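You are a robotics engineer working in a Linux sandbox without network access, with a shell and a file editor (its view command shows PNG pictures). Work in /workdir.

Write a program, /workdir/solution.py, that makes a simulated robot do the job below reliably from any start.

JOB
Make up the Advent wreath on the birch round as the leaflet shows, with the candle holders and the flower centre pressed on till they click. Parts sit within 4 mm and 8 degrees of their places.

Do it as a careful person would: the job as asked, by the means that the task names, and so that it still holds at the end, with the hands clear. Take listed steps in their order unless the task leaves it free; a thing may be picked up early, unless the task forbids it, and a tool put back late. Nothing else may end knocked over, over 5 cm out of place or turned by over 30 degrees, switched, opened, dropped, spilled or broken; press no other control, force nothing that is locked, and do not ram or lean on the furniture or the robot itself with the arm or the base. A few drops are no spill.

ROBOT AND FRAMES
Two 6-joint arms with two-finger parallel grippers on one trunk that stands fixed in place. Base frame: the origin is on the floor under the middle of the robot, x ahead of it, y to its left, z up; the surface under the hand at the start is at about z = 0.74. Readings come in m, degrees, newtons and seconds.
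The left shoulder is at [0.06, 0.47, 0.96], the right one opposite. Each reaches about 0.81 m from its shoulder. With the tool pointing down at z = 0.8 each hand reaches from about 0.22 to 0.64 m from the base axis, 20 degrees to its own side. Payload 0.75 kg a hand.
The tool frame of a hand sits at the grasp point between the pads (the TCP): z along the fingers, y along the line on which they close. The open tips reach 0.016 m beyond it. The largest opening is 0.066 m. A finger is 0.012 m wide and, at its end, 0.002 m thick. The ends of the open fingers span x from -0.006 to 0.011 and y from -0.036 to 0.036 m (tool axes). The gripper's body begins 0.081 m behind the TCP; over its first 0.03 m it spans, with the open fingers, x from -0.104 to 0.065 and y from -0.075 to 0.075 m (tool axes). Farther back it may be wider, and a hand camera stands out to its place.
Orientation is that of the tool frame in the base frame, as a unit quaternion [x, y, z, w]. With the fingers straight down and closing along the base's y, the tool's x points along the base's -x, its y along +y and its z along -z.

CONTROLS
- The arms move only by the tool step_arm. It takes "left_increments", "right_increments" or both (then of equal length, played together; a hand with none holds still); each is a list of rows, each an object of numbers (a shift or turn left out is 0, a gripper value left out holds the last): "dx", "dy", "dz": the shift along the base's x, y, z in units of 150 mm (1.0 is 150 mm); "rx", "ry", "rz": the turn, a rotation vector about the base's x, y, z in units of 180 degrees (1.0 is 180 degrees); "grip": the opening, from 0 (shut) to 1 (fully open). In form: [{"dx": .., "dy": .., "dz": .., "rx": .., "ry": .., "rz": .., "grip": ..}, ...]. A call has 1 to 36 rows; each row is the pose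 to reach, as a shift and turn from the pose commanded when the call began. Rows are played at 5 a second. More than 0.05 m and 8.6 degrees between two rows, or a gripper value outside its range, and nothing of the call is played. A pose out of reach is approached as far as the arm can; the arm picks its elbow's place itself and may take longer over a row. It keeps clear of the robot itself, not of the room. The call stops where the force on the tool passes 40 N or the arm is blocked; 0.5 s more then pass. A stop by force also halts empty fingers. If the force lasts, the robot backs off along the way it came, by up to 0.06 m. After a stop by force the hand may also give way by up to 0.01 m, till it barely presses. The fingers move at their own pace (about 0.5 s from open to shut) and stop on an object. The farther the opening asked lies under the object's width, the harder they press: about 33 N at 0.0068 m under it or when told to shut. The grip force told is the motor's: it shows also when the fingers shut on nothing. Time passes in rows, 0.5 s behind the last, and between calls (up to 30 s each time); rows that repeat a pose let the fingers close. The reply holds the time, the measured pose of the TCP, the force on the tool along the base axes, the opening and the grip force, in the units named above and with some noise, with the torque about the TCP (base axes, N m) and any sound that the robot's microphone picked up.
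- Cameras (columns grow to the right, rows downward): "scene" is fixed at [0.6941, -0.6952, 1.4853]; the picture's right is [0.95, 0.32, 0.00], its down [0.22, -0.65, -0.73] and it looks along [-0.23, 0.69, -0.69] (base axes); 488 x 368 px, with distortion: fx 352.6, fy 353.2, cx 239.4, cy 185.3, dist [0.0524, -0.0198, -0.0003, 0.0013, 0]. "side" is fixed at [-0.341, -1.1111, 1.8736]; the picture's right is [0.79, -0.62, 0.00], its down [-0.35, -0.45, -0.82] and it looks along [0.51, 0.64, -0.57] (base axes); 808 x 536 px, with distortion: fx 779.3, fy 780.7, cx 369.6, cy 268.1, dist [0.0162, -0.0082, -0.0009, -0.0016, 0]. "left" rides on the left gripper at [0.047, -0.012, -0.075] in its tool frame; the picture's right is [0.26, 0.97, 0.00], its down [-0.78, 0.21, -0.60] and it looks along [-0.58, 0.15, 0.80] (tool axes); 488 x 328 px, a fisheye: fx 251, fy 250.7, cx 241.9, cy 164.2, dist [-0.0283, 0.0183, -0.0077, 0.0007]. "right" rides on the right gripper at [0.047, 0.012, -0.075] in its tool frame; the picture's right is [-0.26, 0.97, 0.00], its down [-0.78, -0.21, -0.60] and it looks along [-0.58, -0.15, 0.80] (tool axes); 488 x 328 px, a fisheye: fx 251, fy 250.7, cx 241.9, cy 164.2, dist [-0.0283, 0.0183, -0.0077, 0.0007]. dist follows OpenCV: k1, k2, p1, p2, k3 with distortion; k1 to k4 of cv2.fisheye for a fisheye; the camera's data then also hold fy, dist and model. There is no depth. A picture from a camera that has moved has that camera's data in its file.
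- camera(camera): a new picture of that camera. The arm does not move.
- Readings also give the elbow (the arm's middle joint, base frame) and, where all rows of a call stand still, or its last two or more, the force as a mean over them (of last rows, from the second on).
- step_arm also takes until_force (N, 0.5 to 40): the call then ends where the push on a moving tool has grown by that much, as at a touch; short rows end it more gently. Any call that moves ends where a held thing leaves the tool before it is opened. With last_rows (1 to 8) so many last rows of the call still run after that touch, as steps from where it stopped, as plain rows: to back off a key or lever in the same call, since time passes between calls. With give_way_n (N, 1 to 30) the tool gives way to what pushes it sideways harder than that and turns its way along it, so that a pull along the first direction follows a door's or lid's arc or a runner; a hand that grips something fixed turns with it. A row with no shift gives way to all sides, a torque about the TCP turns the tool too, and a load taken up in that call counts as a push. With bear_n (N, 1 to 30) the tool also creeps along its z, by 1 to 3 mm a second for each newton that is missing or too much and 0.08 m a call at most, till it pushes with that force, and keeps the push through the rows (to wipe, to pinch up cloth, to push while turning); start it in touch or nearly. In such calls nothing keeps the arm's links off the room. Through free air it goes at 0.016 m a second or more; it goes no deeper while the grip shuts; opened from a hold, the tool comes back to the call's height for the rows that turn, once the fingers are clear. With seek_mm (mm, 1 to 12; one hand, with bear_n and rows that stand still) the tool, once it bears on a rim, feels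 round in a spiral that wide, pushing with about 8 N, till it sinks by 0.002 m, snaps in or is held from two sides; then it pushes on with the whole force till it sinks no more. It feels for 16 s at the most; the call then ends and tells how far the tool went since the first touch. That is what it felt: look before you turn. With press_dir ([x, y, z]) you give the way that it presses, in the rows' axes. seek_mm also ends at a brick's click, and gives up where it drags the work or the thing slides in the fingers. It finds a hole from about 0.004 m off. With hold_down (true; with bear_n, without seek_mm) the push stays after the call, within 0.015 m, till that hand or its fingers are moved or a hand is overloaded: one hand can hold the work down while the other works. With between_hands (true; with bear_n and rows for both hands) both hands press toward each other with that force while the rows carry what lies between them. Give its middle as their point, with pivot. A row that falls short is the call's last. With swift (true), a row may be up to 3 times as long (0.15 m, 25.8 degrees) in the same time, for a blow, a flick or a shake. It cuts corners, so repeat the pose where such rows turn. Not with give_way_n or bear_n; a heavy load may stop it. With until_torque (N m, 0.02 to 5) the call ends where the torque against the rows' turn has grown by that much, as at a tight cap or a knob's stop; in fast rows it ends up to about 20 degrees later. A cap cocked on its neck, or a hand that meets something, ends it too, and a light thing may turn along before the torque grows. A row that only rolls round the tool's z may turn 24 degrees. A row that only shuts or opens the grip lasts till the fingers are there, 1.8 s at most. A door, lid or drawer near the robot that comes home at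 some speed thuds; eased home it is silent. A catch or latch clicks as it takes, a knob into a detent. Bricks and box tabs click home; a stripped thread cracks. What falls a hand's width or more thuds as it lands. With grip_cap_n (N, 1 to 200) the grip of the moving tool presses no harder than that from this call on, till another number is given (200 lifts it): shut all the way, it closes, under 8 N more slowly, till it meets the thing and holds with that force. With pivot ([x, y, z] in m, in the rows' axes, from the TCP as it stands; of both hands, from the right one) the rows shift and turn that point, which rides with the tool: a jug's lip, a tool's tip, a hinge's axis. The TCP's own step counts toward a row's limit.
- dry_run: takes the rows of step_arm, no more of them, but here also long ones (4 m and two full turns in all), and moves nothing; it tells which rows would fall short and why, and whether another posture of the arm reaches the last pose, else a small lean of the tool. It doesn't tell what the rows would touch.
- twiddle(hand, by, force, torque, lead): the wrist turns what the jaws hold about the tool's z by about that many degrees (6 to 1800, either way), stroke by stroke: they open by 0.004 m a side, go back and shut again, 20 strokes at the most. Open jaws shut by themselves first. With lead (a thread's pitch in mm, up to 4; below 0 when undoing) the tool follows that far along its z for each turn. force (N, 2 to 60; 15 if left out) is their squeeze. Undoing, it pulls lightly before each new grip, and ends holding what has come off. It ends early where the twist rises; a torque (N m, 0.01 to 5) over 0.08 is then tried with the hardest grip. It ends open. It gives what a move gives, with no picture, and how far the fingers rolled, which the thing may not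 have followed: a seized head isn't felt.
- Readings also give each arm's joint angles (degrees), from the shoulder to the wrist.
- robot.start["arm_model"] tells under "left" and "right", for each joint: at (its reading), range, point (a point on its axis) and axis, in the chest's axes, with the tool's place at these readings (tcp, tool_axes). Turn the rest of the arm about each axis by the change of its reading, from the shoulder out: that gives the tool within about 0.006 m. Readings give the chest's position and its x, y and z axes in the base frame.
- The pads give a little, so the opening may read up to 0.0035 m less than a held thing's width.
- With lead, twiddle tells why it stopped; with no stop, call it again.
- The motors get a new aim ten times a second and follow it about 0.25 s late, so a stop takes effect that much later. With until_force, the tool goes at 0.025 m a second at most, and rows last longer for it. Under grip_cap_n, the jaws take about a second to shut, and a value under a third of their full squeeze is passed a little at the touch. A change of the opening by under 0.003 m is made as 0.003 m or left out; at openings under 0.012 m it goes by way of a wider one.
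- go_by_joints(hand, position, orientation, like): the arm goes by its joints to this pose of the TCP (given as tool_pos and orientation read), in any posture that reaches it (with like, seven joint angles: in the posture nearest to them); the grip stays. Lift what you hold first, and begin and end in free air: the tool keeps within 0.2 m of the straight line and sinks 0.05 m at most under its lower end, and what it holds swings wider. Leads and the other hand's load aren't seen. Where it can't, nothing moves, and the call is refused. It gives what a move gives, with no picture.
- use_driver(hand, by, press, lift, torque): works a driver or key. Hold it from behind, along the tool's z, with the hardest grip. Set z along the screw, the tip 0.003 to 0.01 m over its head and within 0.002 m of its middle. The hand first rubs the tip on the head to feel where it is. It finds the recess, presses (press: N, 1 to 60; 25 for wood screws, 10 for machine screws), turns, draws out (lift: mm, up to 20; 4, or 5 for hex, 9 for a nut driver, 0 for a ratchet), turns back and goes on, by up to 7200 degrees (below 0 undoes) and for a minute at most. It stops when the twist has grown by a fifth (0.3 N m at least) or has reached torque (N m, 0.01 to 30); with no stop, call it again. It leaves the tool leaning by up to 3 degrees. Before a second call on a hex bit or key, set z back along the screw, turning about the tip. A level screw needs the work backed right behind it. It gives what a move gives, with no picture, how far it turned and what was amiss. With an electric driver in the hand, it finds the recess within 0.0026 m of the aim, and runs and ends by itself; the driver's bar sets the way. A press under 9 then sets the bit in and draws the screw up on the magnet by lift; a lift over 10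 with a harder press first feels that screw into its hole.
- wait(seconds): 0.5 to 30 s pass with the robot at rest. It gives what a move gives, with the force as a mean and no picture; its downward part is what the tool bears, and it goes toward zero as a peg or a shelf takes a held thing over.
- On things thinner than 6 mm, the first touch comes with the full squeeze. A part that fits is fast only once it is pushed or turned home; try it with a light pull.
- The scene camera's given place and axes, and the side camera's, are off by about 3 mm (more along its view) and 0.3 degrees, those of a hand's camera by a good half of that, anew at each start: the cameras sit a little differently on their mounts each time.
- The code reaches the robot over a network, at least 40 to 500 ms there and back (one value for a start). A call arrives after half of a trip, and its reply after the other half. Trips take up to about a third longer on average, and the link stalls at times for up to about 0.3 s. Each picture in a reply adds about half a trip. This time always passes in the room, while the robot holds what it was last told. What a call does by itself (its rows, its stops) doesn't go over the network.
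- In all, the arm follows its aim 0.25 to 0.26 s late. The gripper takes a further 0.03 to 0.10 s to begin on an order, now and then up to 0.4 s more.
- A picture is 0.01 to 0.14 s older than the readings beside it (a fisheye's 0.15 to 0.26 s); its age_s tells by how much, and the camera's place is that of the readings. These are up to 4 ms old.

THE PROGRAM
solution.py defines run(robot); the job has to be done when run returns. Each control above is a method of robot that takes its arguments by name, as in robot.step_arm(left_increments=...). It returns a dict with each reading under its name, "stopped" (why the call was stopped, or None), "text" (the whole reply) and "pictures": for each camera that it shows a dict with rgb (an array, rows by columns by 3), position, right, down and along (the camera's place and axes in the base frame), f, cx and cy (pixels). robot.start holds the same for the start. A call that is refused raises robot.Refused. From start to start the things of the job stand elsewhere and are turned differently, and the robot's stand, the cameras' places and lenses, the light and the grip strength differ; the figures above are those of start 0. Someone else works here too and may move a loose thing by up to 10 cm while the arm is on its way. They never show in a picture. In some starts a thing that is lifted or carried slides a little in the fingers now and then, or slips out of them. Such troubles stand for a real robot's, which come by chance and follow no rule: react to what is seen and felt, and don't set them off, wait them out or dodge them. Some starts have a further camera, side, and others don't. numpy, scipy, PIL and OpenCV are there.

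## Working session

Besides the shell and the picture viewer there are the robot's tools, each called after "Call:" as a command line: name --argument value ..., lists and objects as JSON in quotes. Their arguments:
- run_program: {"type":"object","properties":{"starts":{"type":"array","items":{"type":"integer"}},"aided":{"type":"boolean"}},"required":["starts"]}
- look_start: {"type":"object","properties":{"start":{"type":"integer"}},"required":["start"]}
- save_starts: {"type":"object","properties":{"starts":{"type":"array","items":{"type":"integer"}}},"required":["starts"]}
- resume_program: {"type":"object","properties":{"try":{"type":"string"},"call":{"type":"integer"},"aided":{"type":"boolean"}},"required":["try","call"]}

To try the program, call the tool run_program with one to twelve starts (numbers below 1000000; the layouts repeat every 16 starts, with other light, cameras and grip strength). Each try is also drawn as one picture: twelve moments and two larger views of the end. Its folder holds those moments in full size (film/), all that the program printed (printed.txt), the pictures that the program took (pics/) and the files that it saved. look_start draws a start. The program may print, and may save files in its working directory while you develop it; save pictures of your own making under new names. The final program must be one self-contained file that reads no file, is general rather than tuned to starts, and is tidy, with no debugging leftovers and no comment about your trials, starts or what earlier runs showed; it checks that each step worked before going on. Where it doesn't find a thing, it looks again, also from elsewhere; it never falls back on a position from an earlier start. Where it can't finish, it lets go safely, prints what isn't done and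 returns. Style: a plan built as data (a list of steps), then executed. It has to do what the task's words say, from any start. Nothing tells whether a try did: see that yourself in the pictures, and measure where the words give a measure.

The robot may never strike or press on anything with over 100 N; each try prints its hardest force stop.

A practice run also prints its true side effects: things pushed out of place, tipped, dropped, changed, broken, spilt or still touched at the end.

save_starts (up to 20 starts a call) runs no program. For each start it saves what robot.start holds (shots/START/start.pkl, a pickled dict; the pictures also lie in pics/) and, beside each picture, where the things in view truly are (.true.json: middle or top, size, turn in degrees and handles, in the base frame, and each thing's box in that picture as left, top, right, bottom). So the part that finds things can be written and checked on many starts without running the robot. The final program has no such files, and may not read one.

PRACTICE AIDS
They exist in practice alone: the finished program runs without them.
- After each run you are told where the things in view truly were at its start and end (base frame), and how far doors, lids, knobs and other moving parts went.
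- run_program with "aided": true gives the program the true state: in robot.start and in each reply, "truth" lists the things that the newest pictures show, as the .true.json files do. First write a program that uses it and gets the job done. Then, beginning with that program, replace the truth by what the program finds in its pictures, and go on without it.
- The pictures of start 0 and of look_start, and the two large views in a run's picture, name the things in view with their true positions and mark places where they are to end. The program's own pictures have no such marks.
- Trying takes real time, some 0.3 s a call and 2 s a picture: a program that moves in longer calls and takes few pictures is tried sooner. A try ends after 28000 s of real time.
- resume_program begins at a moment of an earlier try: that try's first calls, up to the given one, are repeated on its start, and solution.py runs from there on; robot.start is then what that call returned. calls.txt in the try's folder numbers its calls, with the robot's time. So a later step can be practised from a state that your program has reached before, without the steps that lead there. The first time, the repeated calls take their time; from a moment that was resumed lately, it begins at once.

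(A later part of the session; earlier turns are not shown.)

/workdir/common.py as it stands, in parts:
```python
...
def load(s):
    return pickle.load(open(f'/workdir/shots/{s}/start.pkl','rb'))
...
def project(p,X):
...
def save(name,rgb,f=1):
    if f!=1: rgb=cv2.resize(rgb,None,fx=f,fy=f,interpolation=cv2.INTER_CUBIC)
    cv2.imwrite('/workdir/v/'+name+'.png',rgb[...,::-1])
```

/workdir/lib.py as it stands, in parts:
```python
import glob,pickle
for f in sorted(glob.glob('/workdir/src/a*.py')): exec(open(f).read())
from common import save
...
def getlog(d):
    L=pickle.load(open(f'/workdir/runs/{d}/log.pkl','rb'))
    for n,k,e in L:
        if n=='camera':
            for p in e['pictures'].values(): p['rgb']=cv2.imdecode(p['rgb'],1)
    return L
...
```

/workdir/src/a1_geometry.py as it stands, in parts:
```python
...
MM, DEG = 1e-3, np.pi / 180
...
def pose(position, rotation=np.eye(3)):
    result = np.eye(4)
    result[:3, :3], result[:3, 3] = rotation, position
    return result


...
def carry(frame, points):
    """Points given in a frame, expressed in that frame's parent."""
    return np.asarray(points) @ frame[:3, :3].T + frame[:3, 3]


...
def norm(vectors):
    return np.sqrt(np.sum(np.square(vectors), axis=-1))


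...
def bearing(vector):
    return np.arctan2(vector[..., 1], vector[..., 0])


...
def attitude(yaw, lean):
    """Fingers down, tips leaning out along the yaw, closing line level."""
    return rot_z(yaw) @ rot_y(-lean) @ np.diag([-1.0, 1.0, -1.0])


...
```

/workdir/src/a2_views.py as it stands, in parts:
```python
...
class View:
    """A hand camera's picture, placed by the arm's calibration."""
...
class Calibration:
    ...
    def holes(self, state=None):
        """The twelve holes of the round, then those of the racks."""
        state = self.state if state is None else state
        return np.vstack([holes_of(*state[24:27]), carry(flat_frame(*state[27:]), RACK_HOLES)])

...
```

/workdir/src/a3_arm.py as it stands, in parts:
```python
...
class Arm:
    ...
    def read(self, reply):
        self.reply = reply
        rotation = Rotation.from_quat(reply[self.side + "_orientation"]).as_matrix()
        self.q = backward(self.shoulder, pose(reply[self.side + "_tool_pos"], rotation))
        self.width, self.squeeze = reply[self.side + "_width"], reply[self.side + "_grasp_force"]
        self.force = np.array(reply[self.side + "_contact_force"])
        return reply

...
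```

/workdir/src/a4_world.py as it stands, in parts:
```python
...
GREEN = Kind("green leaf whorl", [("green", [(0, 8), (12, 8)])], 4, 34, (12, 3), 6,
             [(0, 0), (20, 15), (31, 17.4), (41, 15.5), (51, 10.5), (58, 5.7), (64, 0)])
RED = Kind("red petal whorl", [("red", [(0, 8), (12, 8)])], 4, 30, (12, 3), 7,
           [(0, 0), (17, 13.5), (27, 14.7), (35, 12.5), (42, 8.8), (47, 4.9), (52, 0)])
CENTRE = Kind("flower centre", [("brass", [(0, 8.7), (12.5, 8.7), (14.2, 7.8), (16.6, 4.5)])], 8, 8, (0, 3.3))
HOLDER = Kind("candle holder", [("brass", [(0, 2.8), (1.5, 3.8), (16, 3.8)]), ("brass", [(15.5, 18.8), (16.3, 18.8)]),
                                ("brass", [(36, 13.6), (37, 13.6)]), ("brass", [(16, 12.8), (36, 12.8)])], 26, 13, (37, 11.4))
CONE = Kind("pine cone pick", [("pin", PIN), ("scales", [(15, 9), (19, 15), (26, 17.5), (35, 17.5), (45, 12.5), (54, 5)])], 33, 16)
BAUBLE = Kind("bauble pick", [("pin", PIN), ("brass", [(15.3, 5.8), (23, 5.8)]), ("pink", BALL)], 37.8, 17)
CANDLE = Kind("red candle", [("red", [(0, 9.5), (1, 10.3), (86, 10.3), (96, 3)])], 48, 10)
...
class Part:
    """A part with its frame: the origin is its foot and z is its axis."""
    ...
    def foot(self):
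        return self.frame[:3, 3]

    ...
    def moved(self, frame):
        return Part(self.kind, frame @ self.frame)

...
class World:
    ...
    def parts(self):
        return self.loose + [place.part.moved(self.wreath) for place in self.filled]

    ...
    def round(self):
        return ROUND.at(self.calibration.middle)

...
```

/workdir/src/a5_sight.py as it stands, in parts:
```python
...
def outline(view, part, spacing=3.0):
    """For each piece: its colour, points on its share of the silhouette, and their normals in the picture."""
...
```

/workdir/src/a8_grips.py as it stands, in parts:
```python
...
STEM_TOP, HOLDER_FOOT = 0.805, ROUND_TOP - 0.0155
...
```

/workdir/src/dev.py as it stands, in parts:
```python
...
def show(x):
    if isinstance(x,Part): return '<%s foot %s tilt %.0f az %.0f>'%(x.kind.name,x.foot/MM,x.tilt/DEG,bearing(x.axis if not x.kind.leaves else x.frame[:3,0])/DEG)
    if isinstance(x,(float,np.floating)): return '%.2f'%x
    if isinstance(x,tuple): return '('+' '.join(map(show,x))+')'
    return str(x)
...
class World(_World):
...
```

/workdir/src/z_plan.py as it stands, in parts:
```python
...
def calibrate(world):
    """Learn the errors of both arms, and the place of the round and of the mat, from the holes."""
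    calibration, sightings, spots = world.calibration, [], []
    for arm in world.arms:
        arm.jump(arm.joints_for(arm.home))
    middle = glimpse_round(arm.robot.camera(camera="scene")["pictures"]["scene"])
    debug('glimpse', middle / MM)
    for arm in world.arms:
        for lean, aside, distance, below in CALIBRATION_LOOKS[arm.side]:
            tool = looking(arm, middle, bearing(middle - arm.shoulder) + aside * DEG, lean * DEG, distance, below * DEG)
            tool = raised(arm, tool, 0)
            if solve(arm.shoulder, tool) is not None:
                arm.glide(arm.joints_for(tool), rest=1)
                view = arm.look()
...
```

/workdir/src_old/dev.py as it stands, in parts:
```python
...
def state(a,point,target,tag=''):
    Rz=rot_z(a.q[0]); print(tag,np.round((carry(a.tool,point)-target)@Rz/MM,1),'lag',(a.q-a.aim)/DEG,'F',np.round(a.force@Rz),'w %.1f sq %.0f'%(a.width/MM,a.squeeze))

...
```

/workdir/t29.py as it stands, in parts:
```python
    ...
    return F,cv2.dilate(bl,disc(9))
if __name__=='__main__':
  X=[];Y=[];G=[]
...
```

Call:
run_program --starts '[14,0]' --aided true

```text
start 14: the program ran to its end; ended at 1548 s after 993 calls; force stops 1, the hardest at 44 N; side effects: none; picture: runs/011_start14/film.png
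truly, at the start (base frame, m): red candle middle [0.455, -0.16, 0.8], turned -90.0 degrees; pine cone pick middle [0.455, 0.29, 0.779], turned -90.0 degrees; bauble pick middle [0.395, 0.436, 0.767], turned 107.0 degrees; red candle middle [0.525, -0.16, 0.8], turned -90.0 degrees; pine cone pick middle [0.526, 0.257, 0.775], turned 145.0 degrees; bauble pick middle [0.372, 0.288, 0.767], turned -74.0 degrees; red candle middle [0.595, -0.16, 0.8], turned -90.0 degrees; pine cone pick middle [0.689, 0.429, 0.775], turned 125.0 degrees; bauble pick middle [0.602, 0.331, 0.775], turned 174.0 degrees; red candle middle [0.665, -0.16, 0.8], turned -90.0 degrees; pine cone pick middle [0.714, 0.314, 0.775], turned -34.0 degrees; bauble pick middle [0.562, 0.424, 0.775], turned -76.0 degrees; green leaf whorl middle [0.658, -0.335, 0.754], turned 35.0 degrees; red petal whorl middle [0.488, -0.317, 0.754], turned 35.0 degrees; candle holder middle [0.386, 0.166, 0.758], turned 76.0 degrees; candle holder middle [0.359, 0.228, 0.758], turned 124.0 degrees
truly, at the end (base frame, m): red candle middle [0.541, 0.128, 0.833], turned -95.0 degrees; pine cone pick middle [0.455, 0.29, 0.779], turned -90.0 degrees; bauble pick middle [0.567, 0.087, 0.785], turned -11.0 degrees; red candle middle [0.525, -0.16, 0.8], turned -90.0 degrees; pine cone pick middle [0.447, -0.046, 0.785], turned -174.0 degrees; bauble pick middle [0.347, 0.325, 0.753], turned -88.0 degrees; red candle middle [0.595, -0.16, 0.8], turned -94.0 degrees; pine cone pick middle [0.569, 0.033, 0.785], turned 88.0 degrees; bauble pick middle [0.304, -0.027, 0.753], turned -8.0 degrees; red candle middle [0.352, -0.076, 0.752], turned -68.0 degrees; pine cone pick middle [0.225, -0.024, 0.759], turned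 -145.0 degrees; bauble pick middle [0.5, -0.043, 0.785], turned -126.0 degrees; green leaf whorl middle [0.295, -0.101, 0.747], turned 84.0 degrees; red petal whorl middle [0.488, -0.317, 0.754], turned 35.0 degrees; candle holder middle [0.375, 0.175, 0.755], turned 68.0 degrees; candle holder middle [0.359, 0.228, 0.758], turned 124.0 degrees
128|236 TROUBLE no way to set the green leaf whorl in as it is held
192|350 TROUBLE the fingers missed the candle holder
205|382 TROUBLE the fingers missed the candle holder
303|517 TROUBLE the fingers missed the candle holder
415|706 TROUBLE no way to set the pine cone pick in as it is held
632|1013 TROUBLE the bauble pick won't go in
742|1199 TROUBLE lost sight of the bauble pick
988|1534 TROUBLE no way to set the red candle in as it is held
cpu 181 s, filled 8

start 0: the program ran to its end; ended at 1556 s after 846 calls; force stops 1, the hardest at 42 N; side effects: wreath candle is still touched; picture: runs/011_start0/film.png
truly, at the start (base frame, m): red candle middle [0.455, -0.11, 0.8], turned -90.0 degrees; pine cone pick middle [0.455, 0.34, 0.779], turned -90.0 degrees; bauble pick middle [0.406, 0.462, 0.775], turned 30.0 degrees; red candle middle [0.525, -0.11, 0.8], turned -90.0 degrees; pine cone pick middle [0.525, 0.34, 0.779], turned -90.0 degrees; bauble pick middle [0.525, 0.41, 0.779], turned -90.0 degrees; red candle middle [0.595, -0.11, 0.8], turned -90.0 degrees; pine cone pick middle [0.577, 0.494, 0.775], turned -30.0 degrees; bauble pick middle [0.595, 0.376, 0.77], turned -179.0 degrees; red candle middle [0.665, -0.11, 0.8], turned -90.0 degrees; pine cone pick middle [0.752, 0.346, 0.759], turned -117.0 degrees; bauble pick middle [0.697, 0.42, 0.775], turned -176.0 degrees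; green leaf whorl middle [0.728, -0.262, 0.753], turned 177.0 degrees; red petal whorl middle [0.475, -0.303, 0.754], turned 159.0 degrees; candle holder middle [0.369, 0.227, 0.758], turned -135.0 degrees; candle holder middle [0.374, 0.316, 0.758], turned 128.0 degrees
truly, at the end (base frame, m): red candle middle [0.545, 0.151, 0.822], turned -78.0 degrees; pine cone pick middle [0.455, 0.34, 0.779], turned -90.0 degrees; bauble pick middle [0.383, 0.041, 0.785], turned 31.0 degrees; red candle middle [0.526, -0.109, 0.8], turned -84.0 degrees; pine cone pick middle [0.583, 0.049, 0.785], turned -157.0 degrees; bauble pick middle [0.451, 0.17, 0.785], turned -101.0 degrees; red candle middle [0.045, -0.131, 0.15], turned -90.0 degrees; pine cone pick middle [0.34, -0.033, 0.76], turned -173.0 degrees; bauble pick middle [0.581, 0.102, 0.785], turned -135.0 degrees; red candle middle [0.561, 0.003, 0.83], turned -90.0 degrees; pine cone pick middle [0.752, 0.346, 0.759], turned -117.0 degrees; bauble pick middle [0.512, -0.027, 0.785], turned -175.0 degrees; green leaf whorl middle [0.482, 0.071, 0.78], turned 176.0 degrees; red petal whorl middle [0.299, -0.082, 0.746], turned 87.0 degrees; candle holder middle [0.373, 0.237, 0.755], turned -159.0 degrees; candle holder middle [0.374, 0.316, 0.758], turned 128.0 degrees
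218|384 TROUBLE no way to set the red petal whorl in as it is held
324|518 TROUBLE the flower centre won't go in
394|655 TROUBLE stopped in row 8 (left hand): the held thing left the tool; the commanded pose is now the measured one
417|710 TROUBLE the fingers missed the candle holder
434|753 TROUBLE the fingers missed the candle holder
451|795 TROUBLE the fingers missed the candle holder
470|839 TROUBLE the fingers missed the candle holder
485|878 TROUBLE the fingers missed the candle holder
613|1084 TROUBLE no way to set the pine cone pick in as it is held
806|1480 TROUBLE no way to set the red candle in as it is held
845|1552 TROUBLE lost sight of the red candle
cpu 202 s, filled 9
```

```bash
cd /workdir && cut -c1-230 runs/011_start14/debug.txt | sed -n 1,110p
```

```text
3|4 glimpse [560.  40. 773.]
32|59 calibrated [10, 10, 9, 8, 10, 7, 8, 8, 8, 6, 6, 8, 8] 0.28 [562.1  29.3  -0. ]
69|123 stock <green leaf whorl foot [ 660.  -335.9  747.3] tilt 1 az 35> <red petal whorl foot [ 489.1 -320.2  747.3] tilt 1 az 35> <red candle foot [ 443.6 -307.3  783.6] tilt 114 az 5> <red candle foot [ 669.2 -160.3  750.2] til
75|159 close_in [-0.6  0.  -0.5] [ 0.3  0.5 -0. ]
76|160 stem 5.40
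76|160   drag [-79.3  27.7   0. ] [-3.7  4.9 -0.2]
77|162   drag [-56.1  17.8  -0.3] [11.2 -6.   0.5]
78|164   drag [-26.9   9.2  -0.2] [10.2 -6.7  0.1]
79|165   drag [ 0.3  0.2 -0.5] [ 8.9 -6.1 -0.6]
84|172 round [4, 2, 5, 6, 1, 8, 11, 9, 10] [481.9  55.7   0.8]
89|188 inspect <green leaf whorl foot [ 659.5 -336.3  746. ] tilt 1 az 35> 0.89 True
89|188 MOVE green leaf whorl None right 30.00 2.15
91|192 pre-grasp [-1.2 -0.2  0.8  0.4  0.3  0.1] (0.96 0.62)
95|197 close_in [-0.   0.2  0. ] [ 0.1 -0.   0.3]
96|198 grip 16.30 32.30
98|200 in hand [ 1.7  1.1  0.2  0.7  1.5 -0.1] 0.94 16.30 <green leaf whorl foot [ 657.4 -336.2  771.8] tilt 2 az 34>
100|208 in hand [-0.2 -0.1  0.3 -0.1  0.  -0.2] 0.86 16.30 <green leaf whorl foot [481.4  56.2 812.7] tilt 0 az 61>
100|208 holes [3, 8, 2, 9] 0.20 [480.8  55.8   0.8]
103|211 hover [ 0.3  0.3 35.4]
104|212   lower 805.00 [-0.   0.3  1.8] [-7.1 -9.4  2.3]
105|213   lower 805.00 [0.1 0.3 1.8] [-4.9 -7.2  2.8]
106|214   lower 805.00 [0.8 1.3 1.5] [ -8.1 -11.1   3.8]
107|214 in hand [ 0.6 -0.1  0.1  0.3  5.7 -1.3] 0.82 16.30 <green leaf whorl foot [481.9  57.4 806.5] tilt 6 az 62>
107|214 blocked <green leaf whorl foot [482.   57.5 806.2] tilt 7 az 62>
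111|219 in hand [-0.2  0.3 -0.7 -0.8 -0.1 -0.6] 0.85 16.30 <green leaf whorl foot [479.2  54.9 809.3] tilt 1 az 62>
111|219 holes [3, 8, 2, 9] 0.11 [481.   55.9   0.7]
117|225 hover [-0.3 -0.2 34.4]
118|226   lower 805.00 [0.2 0.8 2. ] [-6.  -7.9  4.3]
119|227   lower 805.00 [0.1 0.3 0.7] [3.5 5.7 4. ]
120|228   lower 801.50 [0.3 1.2 4. ] [-5.9 -6.9  5.5]
121|229   lower 801.50 [1.4 2.7 3.2] [3.6 3.9 8.1]
122|230   lower 801.50 [0.4 0.5 0. ] [6.2 8.3 2.6]
123|231   lower 798.00 [0.4 0.6 3.5] [-3.6 -4.1  3.7]
124|232   lower 798.00 [0.4 0.7 3.5] [-4.9 -6.3  5. ]
125|233   lower 798.00 [0.7 1.  3.4] [ -9.9 -12.4   9.4]
126|233 in hand [ 0.8 -0.6  0.6 -3.1 24.6 -6.1] 0.11 15.60 <green leaf whorl foot [482.   55.9 801.5] tilt 22 az 70>
126|233 blocked <green leaf whorl foot [479.6  51.7 804.4] tilt 22 az 71>
128|236 TROUBLE no way to set the green leaf whorl in as it is held
132|244 no direct move
136|255 inspect <flower centre foot [ 709.4 -227.2  746.8] tilt 1 az -143> 0.74 True
136|255 MOVE flower centre None right 35.00 1.57
138|257 pre-grasp [-0.9 -0.2 -0.  -0.1 -0.2  0. ] (0.78 1.00)
141|260 close_in [ 0.  -0.1 -0.3] [ 0.3 -0.  -0.2]
142|261 grip 16.70 33.20
144|264 in hand [ 2.3  1.3 -1.5 -0.4 -2.7  0.3] 0.86 16.70 <flower centre foot [ 704.  -229.8  766.4] tilt 2 az -133>
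146|271 in hand [-0.   0.1 -0.1  0.3 -0.1 -0.1] 0.88 16.70 <flower centre foot [481.1  56.7 814.8] tilt 0 az 103>
146|271 holes [3, 8, 2, 9, 10] 0.16 [480.8  55.3   0.8]
152|277 hover [-0.   0.5 10.8]
153|278   lower 805.00 [1.  1.1 2.2] [ 3.   4.  10.3]
154|279   lower 805.00 [1.  1.2 2.2] [4.  5.6 8.5]
155|280   lower 805.00 [0.9 1.  2.3] [7.9 9.3 5.9]
156|280 in hand [ 0.2 -0.  -0.3  0.3 -4.7 -0.2] 0.88 16.70 <flower centre foot [483.   57.6 808.1] tilt 5 az -135>
156|280 blocked <flower centre foot [485.1  59.4 805.2] tilt 1 az -143>
159|283 holes [3, 8, 2, 9, 10] 0.23 [481.3  55.4   0.8]
164|288 hover [ 0.  -0.3 11.6]
165|289   lower 805.00 [-0.  -0.   0.6] [ 6.4  8.  -0.9]
166|290   lower 801.50 [-0.3 -0.4  0.1] [ 4.7  6.  -0.2]
167|291   lower 798.00 [-0.4 -0.   0. ] [3.8 4.3 1.5]
168|291 in hand [ 0.9  0.5 -3.7 -0.  -1.3  0.1] 0.87 16.70 <flower centre foot [479.6  54.5 801.1] tilt 4 az -133>
169|293    # None ['heard: snap']
169|293   press 6 [-1.5 -2.4 -2.4] [ 8.8 10.6 12. ] [-0.4  0.2  0. ]
170|295   press 12 [-2.2 -3.3 -2.3] [ 6.3  8.7 16.6] [-0.7  0.4 -0.1]
171|297   press 18 [-2.8 -4.3 -2.6] [11.  12.9 20.5] [-0.9  0.6 -0.1]
172|298   press 24 [-5.3 -7.2 -4.4] [10.  13.2 28.1] [-1.8  1.4  0. ]
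173|300   press 30 [-11.1 -14.1 -14.8] [ 6.1  8.7 25.3] [-3.6  2.8  0. ]
174|302    # stopped in row 4 (right hand): the held thing left the tool; the commanded pose is now the measured one ['stopped in row 4 (right hand): the held thing left the tool; the commanded pose is now the measured one']
175|303 clicked False
178|306 placed [-0.4 -0.7  1.3  1.9 -1.3 -0.1] (0.85 1.00)
184|334 inspect <candle holder foot [668.7 218.6 751.4] tilt 1 az 161> 0.85 True
184|334 MOVE candle holder 9 left 35.00 2.79
186|342 pre-grasp [-0.1  0.4  0.4 -0.4 -0.8 -0.1] (0.77 0.99)
189|345 close_in [ 0.8  0.1 -0.2] [ 0.3  0.4 -0.1]
190|346 grip 27.90 33.00
192|350 TROUBLE the fingers missed the candle holder
196|366 inspect <candle holder foot [668.6 218.5 751.6] tilt 1 az 152> 0.84 True
196|366 MOVE candle holder 9 left 35.00 2.78
198|374 pre-grasp [-0.2  0.5  0.2 -0.3 -0.8 -0.1] (0.78 0.99)
202|378 close_in [ 0.4 -0.  -0.3] [ 0.1  0.1 -0.3]
203|380 grip 27.90 32.50
205|382 TROUBLE the fingers missed the candle holder
209|398 inspect <candle holder foot [668.7 218.5 751.4] tilt 1 az 166> 0.84 True
209|398 MOVE candle holder 9 left 35.00 2.79
211|406 pre-grasp [ 0.2  0.7  0.4 -0.6 -0.5 -0. ] (0.78 0.99)
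216|412 close_in [-0.2  0.9 -0.2] [ 0.6  0.5 -0.1]
217|413 grip 27.50 32.60
219|416 in hand [-0.7 -0.3  0.9 -0.1  4.5  0.3] 0.89 27.50 <candle holder foot [666.5 220.8 773.8] tilt 4 az -41>
221|420 in hand [-0.2  0.1  0.4 -0.3 -1.6  0. ] 0.87 27.50 <candle holder foot [550.4 -24.3 778.9] tilt 1 az 125>
221|420 holes [7, 10, 8, 9] 0.19 [477.2  50.1   1.2]
224|424 hover [ 0.3  0.2 18.6]
225|424   lower 773.00 [ 1.2 -0.4  1.7] [-3.2  2.1  1.3]
226|426   lower 773.00 [ 1.3 -0.3  1.5] [-2.3  1.2  1.9]
227|426   lower 769.50 [ 1.1 -0.1  2. ] [-7.9  7.   2.9]
228|428   lower 769.50 [ 1.6 -0.7  2.1] [0.5 0.1 4.3]
229|428   lower 769.50 [ 1.7 -0.8  2.1] [3.6 0.  6. ]
230|428 in hand [ 0.2  0.  -0.4  1.   2.1 -0.6] 0.89 27.50 <candle holder foot [553.1 -22.5 772. ] tilt 2 az -22>
230|428 blocked <candle holder foot [552.5 -21.6 772.6] tilt 2 az -25>
233|431 holes [7, 10, 8] 0.04 [477.   49.9   1.3]
239|437 hover [ 0.3  0.2 18.9]
240|438   lower 773.00 [-0.7  0.7 -0.4] [ 8.  -5.6 -0.9]
241|439   lower 769.50 [ 0.  -0.5  3. ] [ 4.4 -3.3  5.1]
242|440   lower 769.50 [ 0.2 -0.7  3.2] [ 2.3 -1.8  4.2]
243|441   lower 769.50 [ 0.4 -1.2  3.2] [ 1.1 -0.6  3.4]
244|441 in hand [-2.   1.1  4.7 -2.1 -2.8  1.4] 0.88 27.50 <candle holder foot [556.5 -28.6 770.3] tilt 3 az 151>
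244|441 blocked <candle holder foot [551.6 -21.8 773.1] tilt 5 az -67>
248|445 in hand [-1.9  0.8  4.5 -1.4 -6.2  0.8] 0.87 27.50 <candle holder foot [554.1 -26.1 771.6] tilt 5 az 126>
248|445 holes [7, 10, 8] 0.14 [477.   49.8   1.2]
250|447 in hand [ 1.1 -0.6 -2.3  0.4  4.2 -0.4] 0.91 27.50 <candle holder foot [546.3 -17.3 774.1] tilt 5 az -45>
250|447 holes [8, 11, 10] 0.28 [476.5  50.6   1.2]
252|449 in hand [ 0.1 -0.2 -0.7  1.1 -0.6 -0.4] 0.89 27.50 <candle holder foot [549.8 -21.  781.4] tilt 1 az 18>
252|449 holes [7, 10, 8, 9] 0.18 [476.7  50.1   1.2]
```

View /workdir/runs/011_start0/film.png

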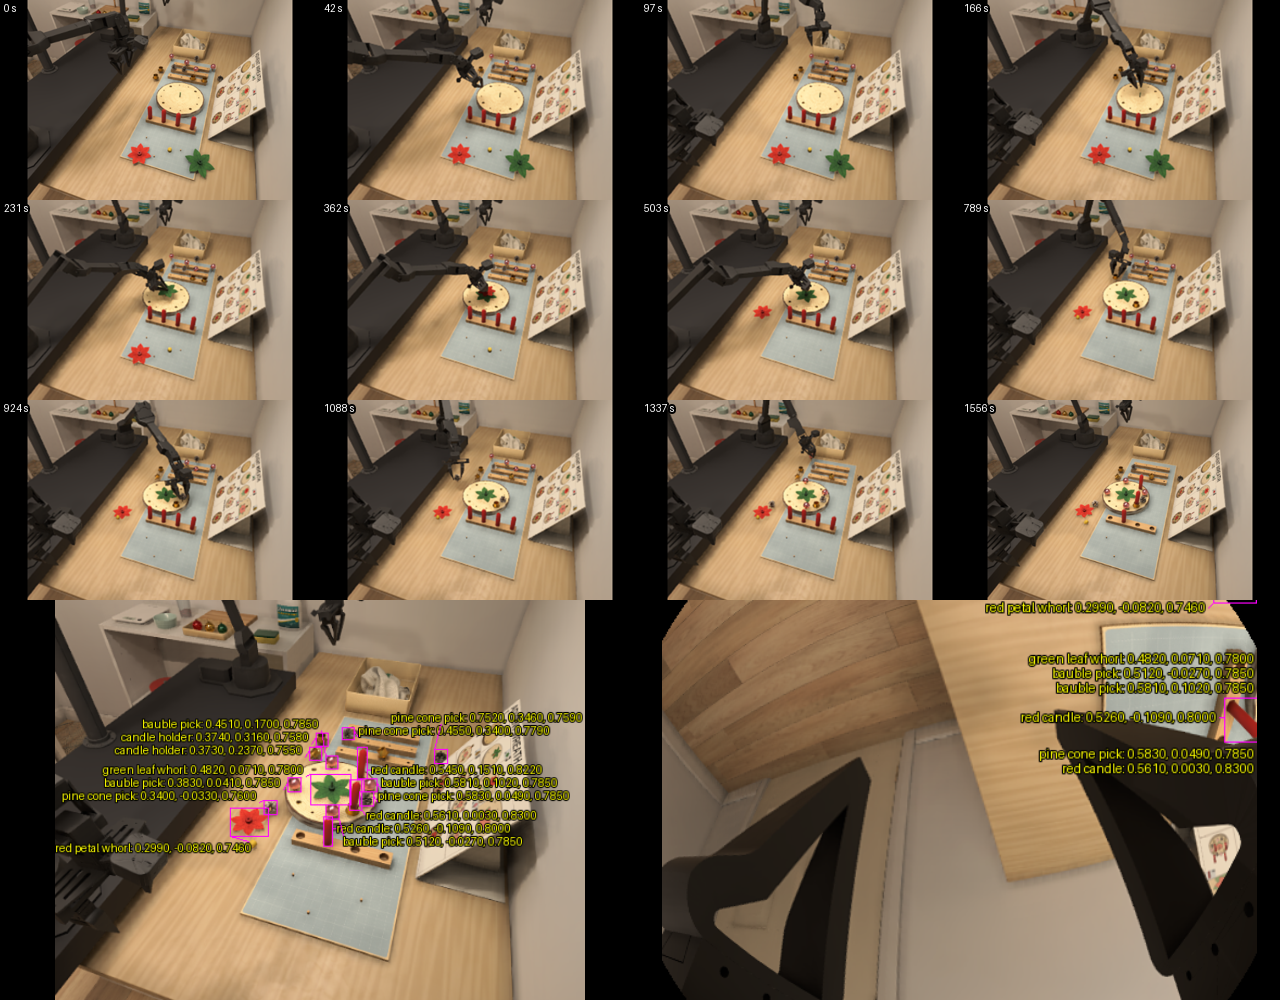

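```bash
cd /workdir && cat > rp.py <<'E'
"""replay of dev runs"""
import glob,pickle,sys
for f in sorted(glob.glob('/workdir/src/a*.py'))+['/workdir/src/z_plan.py']: exec(open(f).read())
from common import save
np.set_printoptions(precision=1,suppress=True,linewidth=220)
def show(x):
    if isinstance(x,Part): return '<%s foot %s tilt %.0f az %.0f>'%(x.kind.name,x.foot/MM,x.tilt/DEG,bearing(x.axis)/DEG)
    return '%.2f'%x if isinstance(x,(float,np.floating)) else str(x)
def debug(*a,**k): print(*map(show,a))
KINDS={k.name:k for k in (GREEN,RED,HOLDER,CONE,BAUBLE,CANDLE,CENTRE)}
P=lambda x: x and Part(KINDS[x[0]],x[1])
class FA(Arm):
    def __init__(s,side): s.side=side; s.shoulder=np.array([.06,.47 if side=='left' else -.47,.96]); s.home=pose([0.36,0.5*np.sign(s.shoulder[1]),1.0],attitude(0,10*DEG))
class FP:
    def __init__(s,p): s.part=p; s.kind=p.kind; s.hole=None if norm(p.foot[:2])<.01 else int(round((bearing(p.foot)/DEG-45)/30))%12
class Run:
    def __init__(s,d):
        s.d=glob.glob(f'/workdir/runs/*{d}')[-1] if '_' in d else d; s.L=pickle.load(open(s.d+'/log.pkl','rb'))
        s.cams={e['n']:(k,e) for n,k,e in s.L if n=='camera' and k['camera']!='scene'}; s.calls={e['n']:(n,k,e) for n,k,e in s.L if n!='mark'}
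        s.marks=[(k,e['n'],[P(x) for x in e['parts']]) for n,k,e in s.L if n=='mark']
        s.last=list(s.cams.values())[-1][1]['world']
    def view(s,n,nxt=False):
        k,e=s.cams[n]; w=e['world']; W=World([FA('left'),FA('right')]); W.calibration.state[:]=w['state']
        if nxt: W.calibration.state[:]=s.cams[min(m for m in s.cams if m>n)][1]['world']['state']
        for a in W.arms: a.mount,a.white,a.width,l=w['arms'][a.side]; a.load=P(l); a.white=s.last['arms'][a.side][1]
        W.loose=[P(x) for x in w['loose']]; W.filled=[FP(P(x)) for x in w['filled']]
        a=W.arms[k['camera']=='right']; p=dict(e['pictures'][a.side]); p['rgb']=cv2.imdecode(p['rgb'],1); v=View(p,a); a.q=v.q; v.W=W; v.n=n; v.truth=e.get('truth'); v.parts=[q for t,m,ps in s.marks if m==n for q in ps]
        return v
    def views(s,a,b): return [s.view(n) for n in s.cams if a<=n<=b]
def sheet(ims,n):
    ims=list(ims)
    while len(ims)%n: ims.append(np.zeros_like(ims[0]))
    return np.vstack([np.hstack(ims[i:i+n]) for i in range(0,len(ims),n)])
def crop(v,parts,half=80,size=320,txt='',at=None,dots=(),gain=True):
    c=v.project(parts[0].middle if at is None else at); f=size/(2*half)
    im=cv2.warpAffine(v.rgb,np.array([[-f,0,size/2+f*c[0]],[0,-f,size/2+f*c[1]]]),(size,size),flags=cv2.INTER_CUBIC)
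    if gain: im=(255*(im/255)**.7).astype(np.uint8)
    for p,col in zip(parts,((0,255,0),(0,255,255),(255,255,255))):
        for _,Q,_ in outline(v,p,3):
            for u in (c-v.project(Q))*f+size/2: cv2.circle(im,tuple(np.round(u*8).astype(int).tolist()),5,col,-1,cv2.LINE_AA,3)
    for d in dots:
        u=(c-v.project(d))*f+size/2; cv2.drawMarker(im,tuple(np.round(u).astype(int).tolist()),(0,80,255),cv2.MARKER_CROSS,9,1)
    cv2.putText(im,txt or str(v.n),(2,14),0,.5,(255,255,0),1); return im
def strip(run,ns,half=80,size=320,cols=5,name='strip'):
    R=Run(run); ims=[]
    for n in (ns if isinstance(ns,list) else [n for n in R.cams if ns[0]<=n<=ns[1]]):
        v=R.view(n); ps=v.parts or ([v.arm.load.moved(v.tool)] if v.arm.load else []); W=R.view(n,n<max(R.cams)).W
        ims.append(crop(v,ps,half,size,at=None if ps else carry(v.tool,[0,0,.04]),dots=list(W.calibration.holes()[:12])+[np.r_[W.calibration.spot[:2],STEM_TOP]]))
    save(name,sheet(ims,cols))
if __name__=='__main__':
    a=sys.argv; ns=tuple(map(int,a[2].split('-'))) if '-' in a[2] else list(map(int,a[2].split(',')))
    strip(a[1],ns,*map(int,a[3:]))
E
python rp.py 011_start14 91,98,100,107,111,126,138,144,146,156,168,178,219,221,230 90 340; sed -n 1,200p runs/011_start0/debug.txt | cut -c1-200 | sed -n '9,100p'
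```

```text
77|176   drag [-3.6  0.1  0.4] [ 8.2 -3.5  4.1]
82|184 round [3, 4, 2, 5, 1, 8, 11, 9, 10] [483.2  69.1   3. ]
87|201 inspect <green leaf whorl foot [ 730.8 -256.1  744.9] tilt 10 az -2> 0.79 True
87|201 MOVE green leaf whorl None right 50.00 3.79
89|205 pre-grasp [-2.1 -0.4  1.3 -0.1  0.7  0.1] (0.91 0.68)
97|215 close_in [-0.6  0.3 -0.5] [ 0.  -0.2 -0. ]
98|216 grip 15.80 33.10
100|218 in hand [ 1.2  1.9 -0.5 -0.7 -0.2  1. ] 0.86 15.80 <green leaf whorl foot [ 723.3 -255.6  764.1] tilt 12 az -3>
102|227 in hand [-0.3  0.4  0.4 -0.5  0.1 -0.4] 0.84 15.80 <green leaf whorl foot [482.1  69.4 812.1] tilt 0 az 4>
102|227 holes [2, 1, 8] 0.23 [483.5  69.6   3.3]
112|239 hover [-0.3  0.5 35.4]
113|240   lower 805.00 [0.3 0.7 3.5] [-2.9 -6.4  3.2]
114|241   lower 805.00 [0.8 1.3 3.3] [2.4 3.8 8.9]
115|242   lower 805.00 [0.6 1.2 3.3] [5.7 7.5 6.3]
116|242 in hand [ 0.  -0.1  1.3  0.5  0.5  0.2] 0.86 15.80 <green leaf whorl foot [486.2  71.4 807.9] tilt 0 az 4>
116|242 blocked <green leaf whorl foot [493.4  74.5 805.5] tilt 2 az 5>
119|246 holes [2, 1, 8] 0.57 [483.4  70.8   2.8]
124|252 hover [-0.1  0.4 35.3]
125|253   lower 805.00 [-0.4 -0.8  0.1] [ 1.3  4.5 -0.4]
126|254   lower 801.50 [0.5 0.8 3.1] [-2.9 -4.2  2.7]
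127|255   lower 801.50 [1.1 1.2 3. ] [2.5 3.6 6.7]
128|256   lower 801.50 [0.9 1.3 3. ] [-1.7 -4.   7.1]
129|256 in hand [ 2.9  0.1 -8.3  1.   1.4  1. ] 0.85 15.70 <green leaf whorl foot [477.2  69.2 807.3] tilt 2 az 4>
129|256 blocked <green leaf whorl foot [480.5  69.2 805.8] tilt 2 az 4>
132|260 holes [2, 1, 8] 0.13 [483.3  69.8   3.3]
136|265 hover [-0.2  0.2 36. ]
137|266   lower 805.00 [-0.2 -0.1  0.1] [-2.4 -4.4  3.4]
138|268   lower 801.50 [0.4 0.2 3.4] [-4.8 -5.4  6.1]
139|269   lower 801.50 [0.6 0.6 3.4] [-3.8 -5.7  6.9]
140|270   lower 801.50 [0.7 0.6 3.3] [ -6.1 -10.7   9.4]
141|270 in hand [ 0.7  0.9 -3.4 -0.7 -0.4  0.6] 0.84 15.70 <green leaf whorl foot [482.6  70.5 806.4] tilt 4 az 3>
141|270 blocked <green leaf whorl foot [483.2  70.9 806. ] tilt 4 az 4>
144|274 holes [2, 1, 8] 0.07 [483.7  70.6   3.2]
149|280 hover [-0.1  0.4 36.2]
150|281   lower 805.00 [ 0.1 -0.   0.5] [-0.9  0.4  3.3]
151|282   lower 801.50 [0.3 0.3 3.9] [-3.3 -2.9  6.3]
152|283   lower 801.50 [0.9 0.9 4.1] [-2.9 -3.5  8.2]
153|284   lower 801.50 [1. 1. 4.] [-2.7 -2.5 12.9]
154|284 in hand [ 0.2 -0.2 -0.9  0.3 -0.4  0.3] 0.82 15.70 <green leaf whorl foot [481.7  69.5 799.1] tilt 6 az 3>
155|286   lower 794.10 [-1.5 -0.8  1.2] [-3.4 -7.   8.3]
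156|287   lower 789.10 [-1.9 -1.1 -8.4] [-2.8 -3.9  3.4]
157|288   lower 784.10 [-1.5 -0.7 -4.7] [-5.9 -9.6  2.7]
158|290   lower 779.10 [-0.9 -0.  -0.7] [-0.9 -1.6  2.3]
161|293 placed [-0.7 -0.7  1.6  0.3  0.3 -5.3] (0.88 0.69)
166|312 inspect <red petal whorl foot [ 482.2 -300.4  747.3] tilt 0 az 56> 0.90 True
166|312 MOVE red petal whorl None right 35.00 2.35
168|319 pre-grasp [ 0.  -2.   0.8  0.9  0.6 -0.1] (0.95 0.71)
173|325 close_in [ 0.2 -0.7  0.4] [-0.1  0.5  0.3]
174|326 grip 15.70 32.90
176|329 in hand [ 0.8  2.1  0.8 -0.   0.6 -0.1] 0.95 15.70 <red petal whorl foot [ 477.2 -304.7  774.4] tilt 1 az 56>
179|341 in hand [-0.   0.   0.1 -0.1  0.1  0.1] 0.95 15.70 <red petal whorl foot [482.1  70.5 813.2] tilt 0 az -35>
179|341 holes [8, 2, 9, 10] 0.14 [482.3  69.7   3.7]
182|345 hover [ 0.3  0.2 22.3]
183|346   lower 805.00 [ 0.2 -0.2 -0.1] [-6.  -7.7  1.5]
184|347   lower 801.50 [0.2 0.3 3. ] [-6.9 -7.5  4.2]
185|348   lower 801.50 [0.4 0.7 3. ] [ -9.6 -10.8   6.8]
186|349   lower 801.50 [1.3 1.8 2.5] [ 0.5  0.4 10.8]
187|349 in hand [ 0.1 -0.1  0.  -0.5  3.3  0.4] 0.94 15.70 <red petal whorl foot [484.3  71.7 804.2] tilt 3 az -35>
187|349 blocked <red petal whorl foot [484.   71.5 804.5] tilt 3 az -35>
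190|353 holes [8, 2, 9] 0.08 [482.8  70.3   3.6]
195|359 hover [-0.1  0.  23.4]
196|360   lower 805.00 [0.2 3.2 4.8] [4.2 2.7 0.7]
197|361   lower 805.00 [ 0.2 -0.2 -0.6] [4.1 4.5 0.3]
198|362   lower 801.50 [0.5 0.6 2.7] [2.3 3.4 6.2]
199|363   lower 801.50 [0.4 0.8 2.3] [1.6 1.5 9.6]
200|365   lower 801.50 [0.3 0.8 2.2] [2.9 2.9 7.9]
201|365 in hand [ 0.  -0.   0.2 -0.2  1.8  0.2] 0.94 15.70 <red petal whorl foot [484.2  71.5 803.7] tilt 4 az -34>
201|365 blocked <red petal whorl foot [483.7  71.2 804.1] tilt 4 az -34>
204|368 holes [8, 2, 9] 0.17 [482.8  70.5   3.6]
211|376 hover [-0.1 -0.5 22.5]
212|377   lower 805.00 [ 0.1 -0.   1. ] [3.5 3.7 5.2]
213|379   lower 801.50 [1.  1.3 3. ] [2.6 3.3 8.2]
214|380   lower 801.50 [0.9 1.3 3. ] [3.3 3.3 6.5]
215|381   lower 801.50 [0.8 1.2 3. ] [4.3 5.5 8.2]
216|381 in hand [-0.  -0.3  0.1  0.2  9.5  0. ] 0.91 15.70 <red petal whorl foot [485.6  72.8 804.8] tilt 11 az -34>
216|381 blocked <red petal whorl foot [485.4  72.7 804.9] tilt 11 az -34>
218|384 TROUBLE no way to set the red petal whorl in as it is held
226|408 inspect <flower centre foot [ 598.7 -240.5  747.3] tilt 0 az 128> 0.75 True
226|408 MOVE flower centre None right 35.00 1.67
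228|412 pre-grasp [-0.9 -1.3  0.5  0.3  0.1 -0. ] (0.76 1.00)
234|419 close_in [ 0.1  0.2 -0.8] [-0.1 -0.8  0.3]
235|420 grip 16.60 33.30
237|423 in hand [ 1.   2.2 -0.8 -0.2 -6.8  0. ] 0.80 16.40 <flower centre foot [ 590.3 -241.6  771.9] tilt 6 az -119>
239|430 in hand [ 1.   0.4 -2.   0.1 -2.  -0. ] 0.90 16.40 <flower centre foot [480.2  69.6 814.5] tilt 2 az -131>
239|430 holes [8, 3, 9, 2, 10] 0.20 [482.7  70.3   3.6]
245|437 hover [ 0.1  0.4 11.9]
246|438   lower 805.00 [0.7 1.2 3.9] [ 0.1 -2.7  6.8]
247|439   lower 805.00 [0.9 1.4 3.8] [ 4.3  1.7 12.4]
248|440   lower 805.00 [1.  1.5 3.8] [ 5.8  5.  10.6]
249|440 in hand [ 0.  -0.1 -0.1  0.3 -0.3 -0.2] 0.90 16.40 <flower centre foot [484.9  72.5 808.9] tilt 3 az -140>
249|440 blocked <flower centre foot [487.4  74.8 805.1] tilt 3 az 76>
252|443 holes [8, 3, 9, 2, 10] 0.18 [482.7  70.6   3.5]
```

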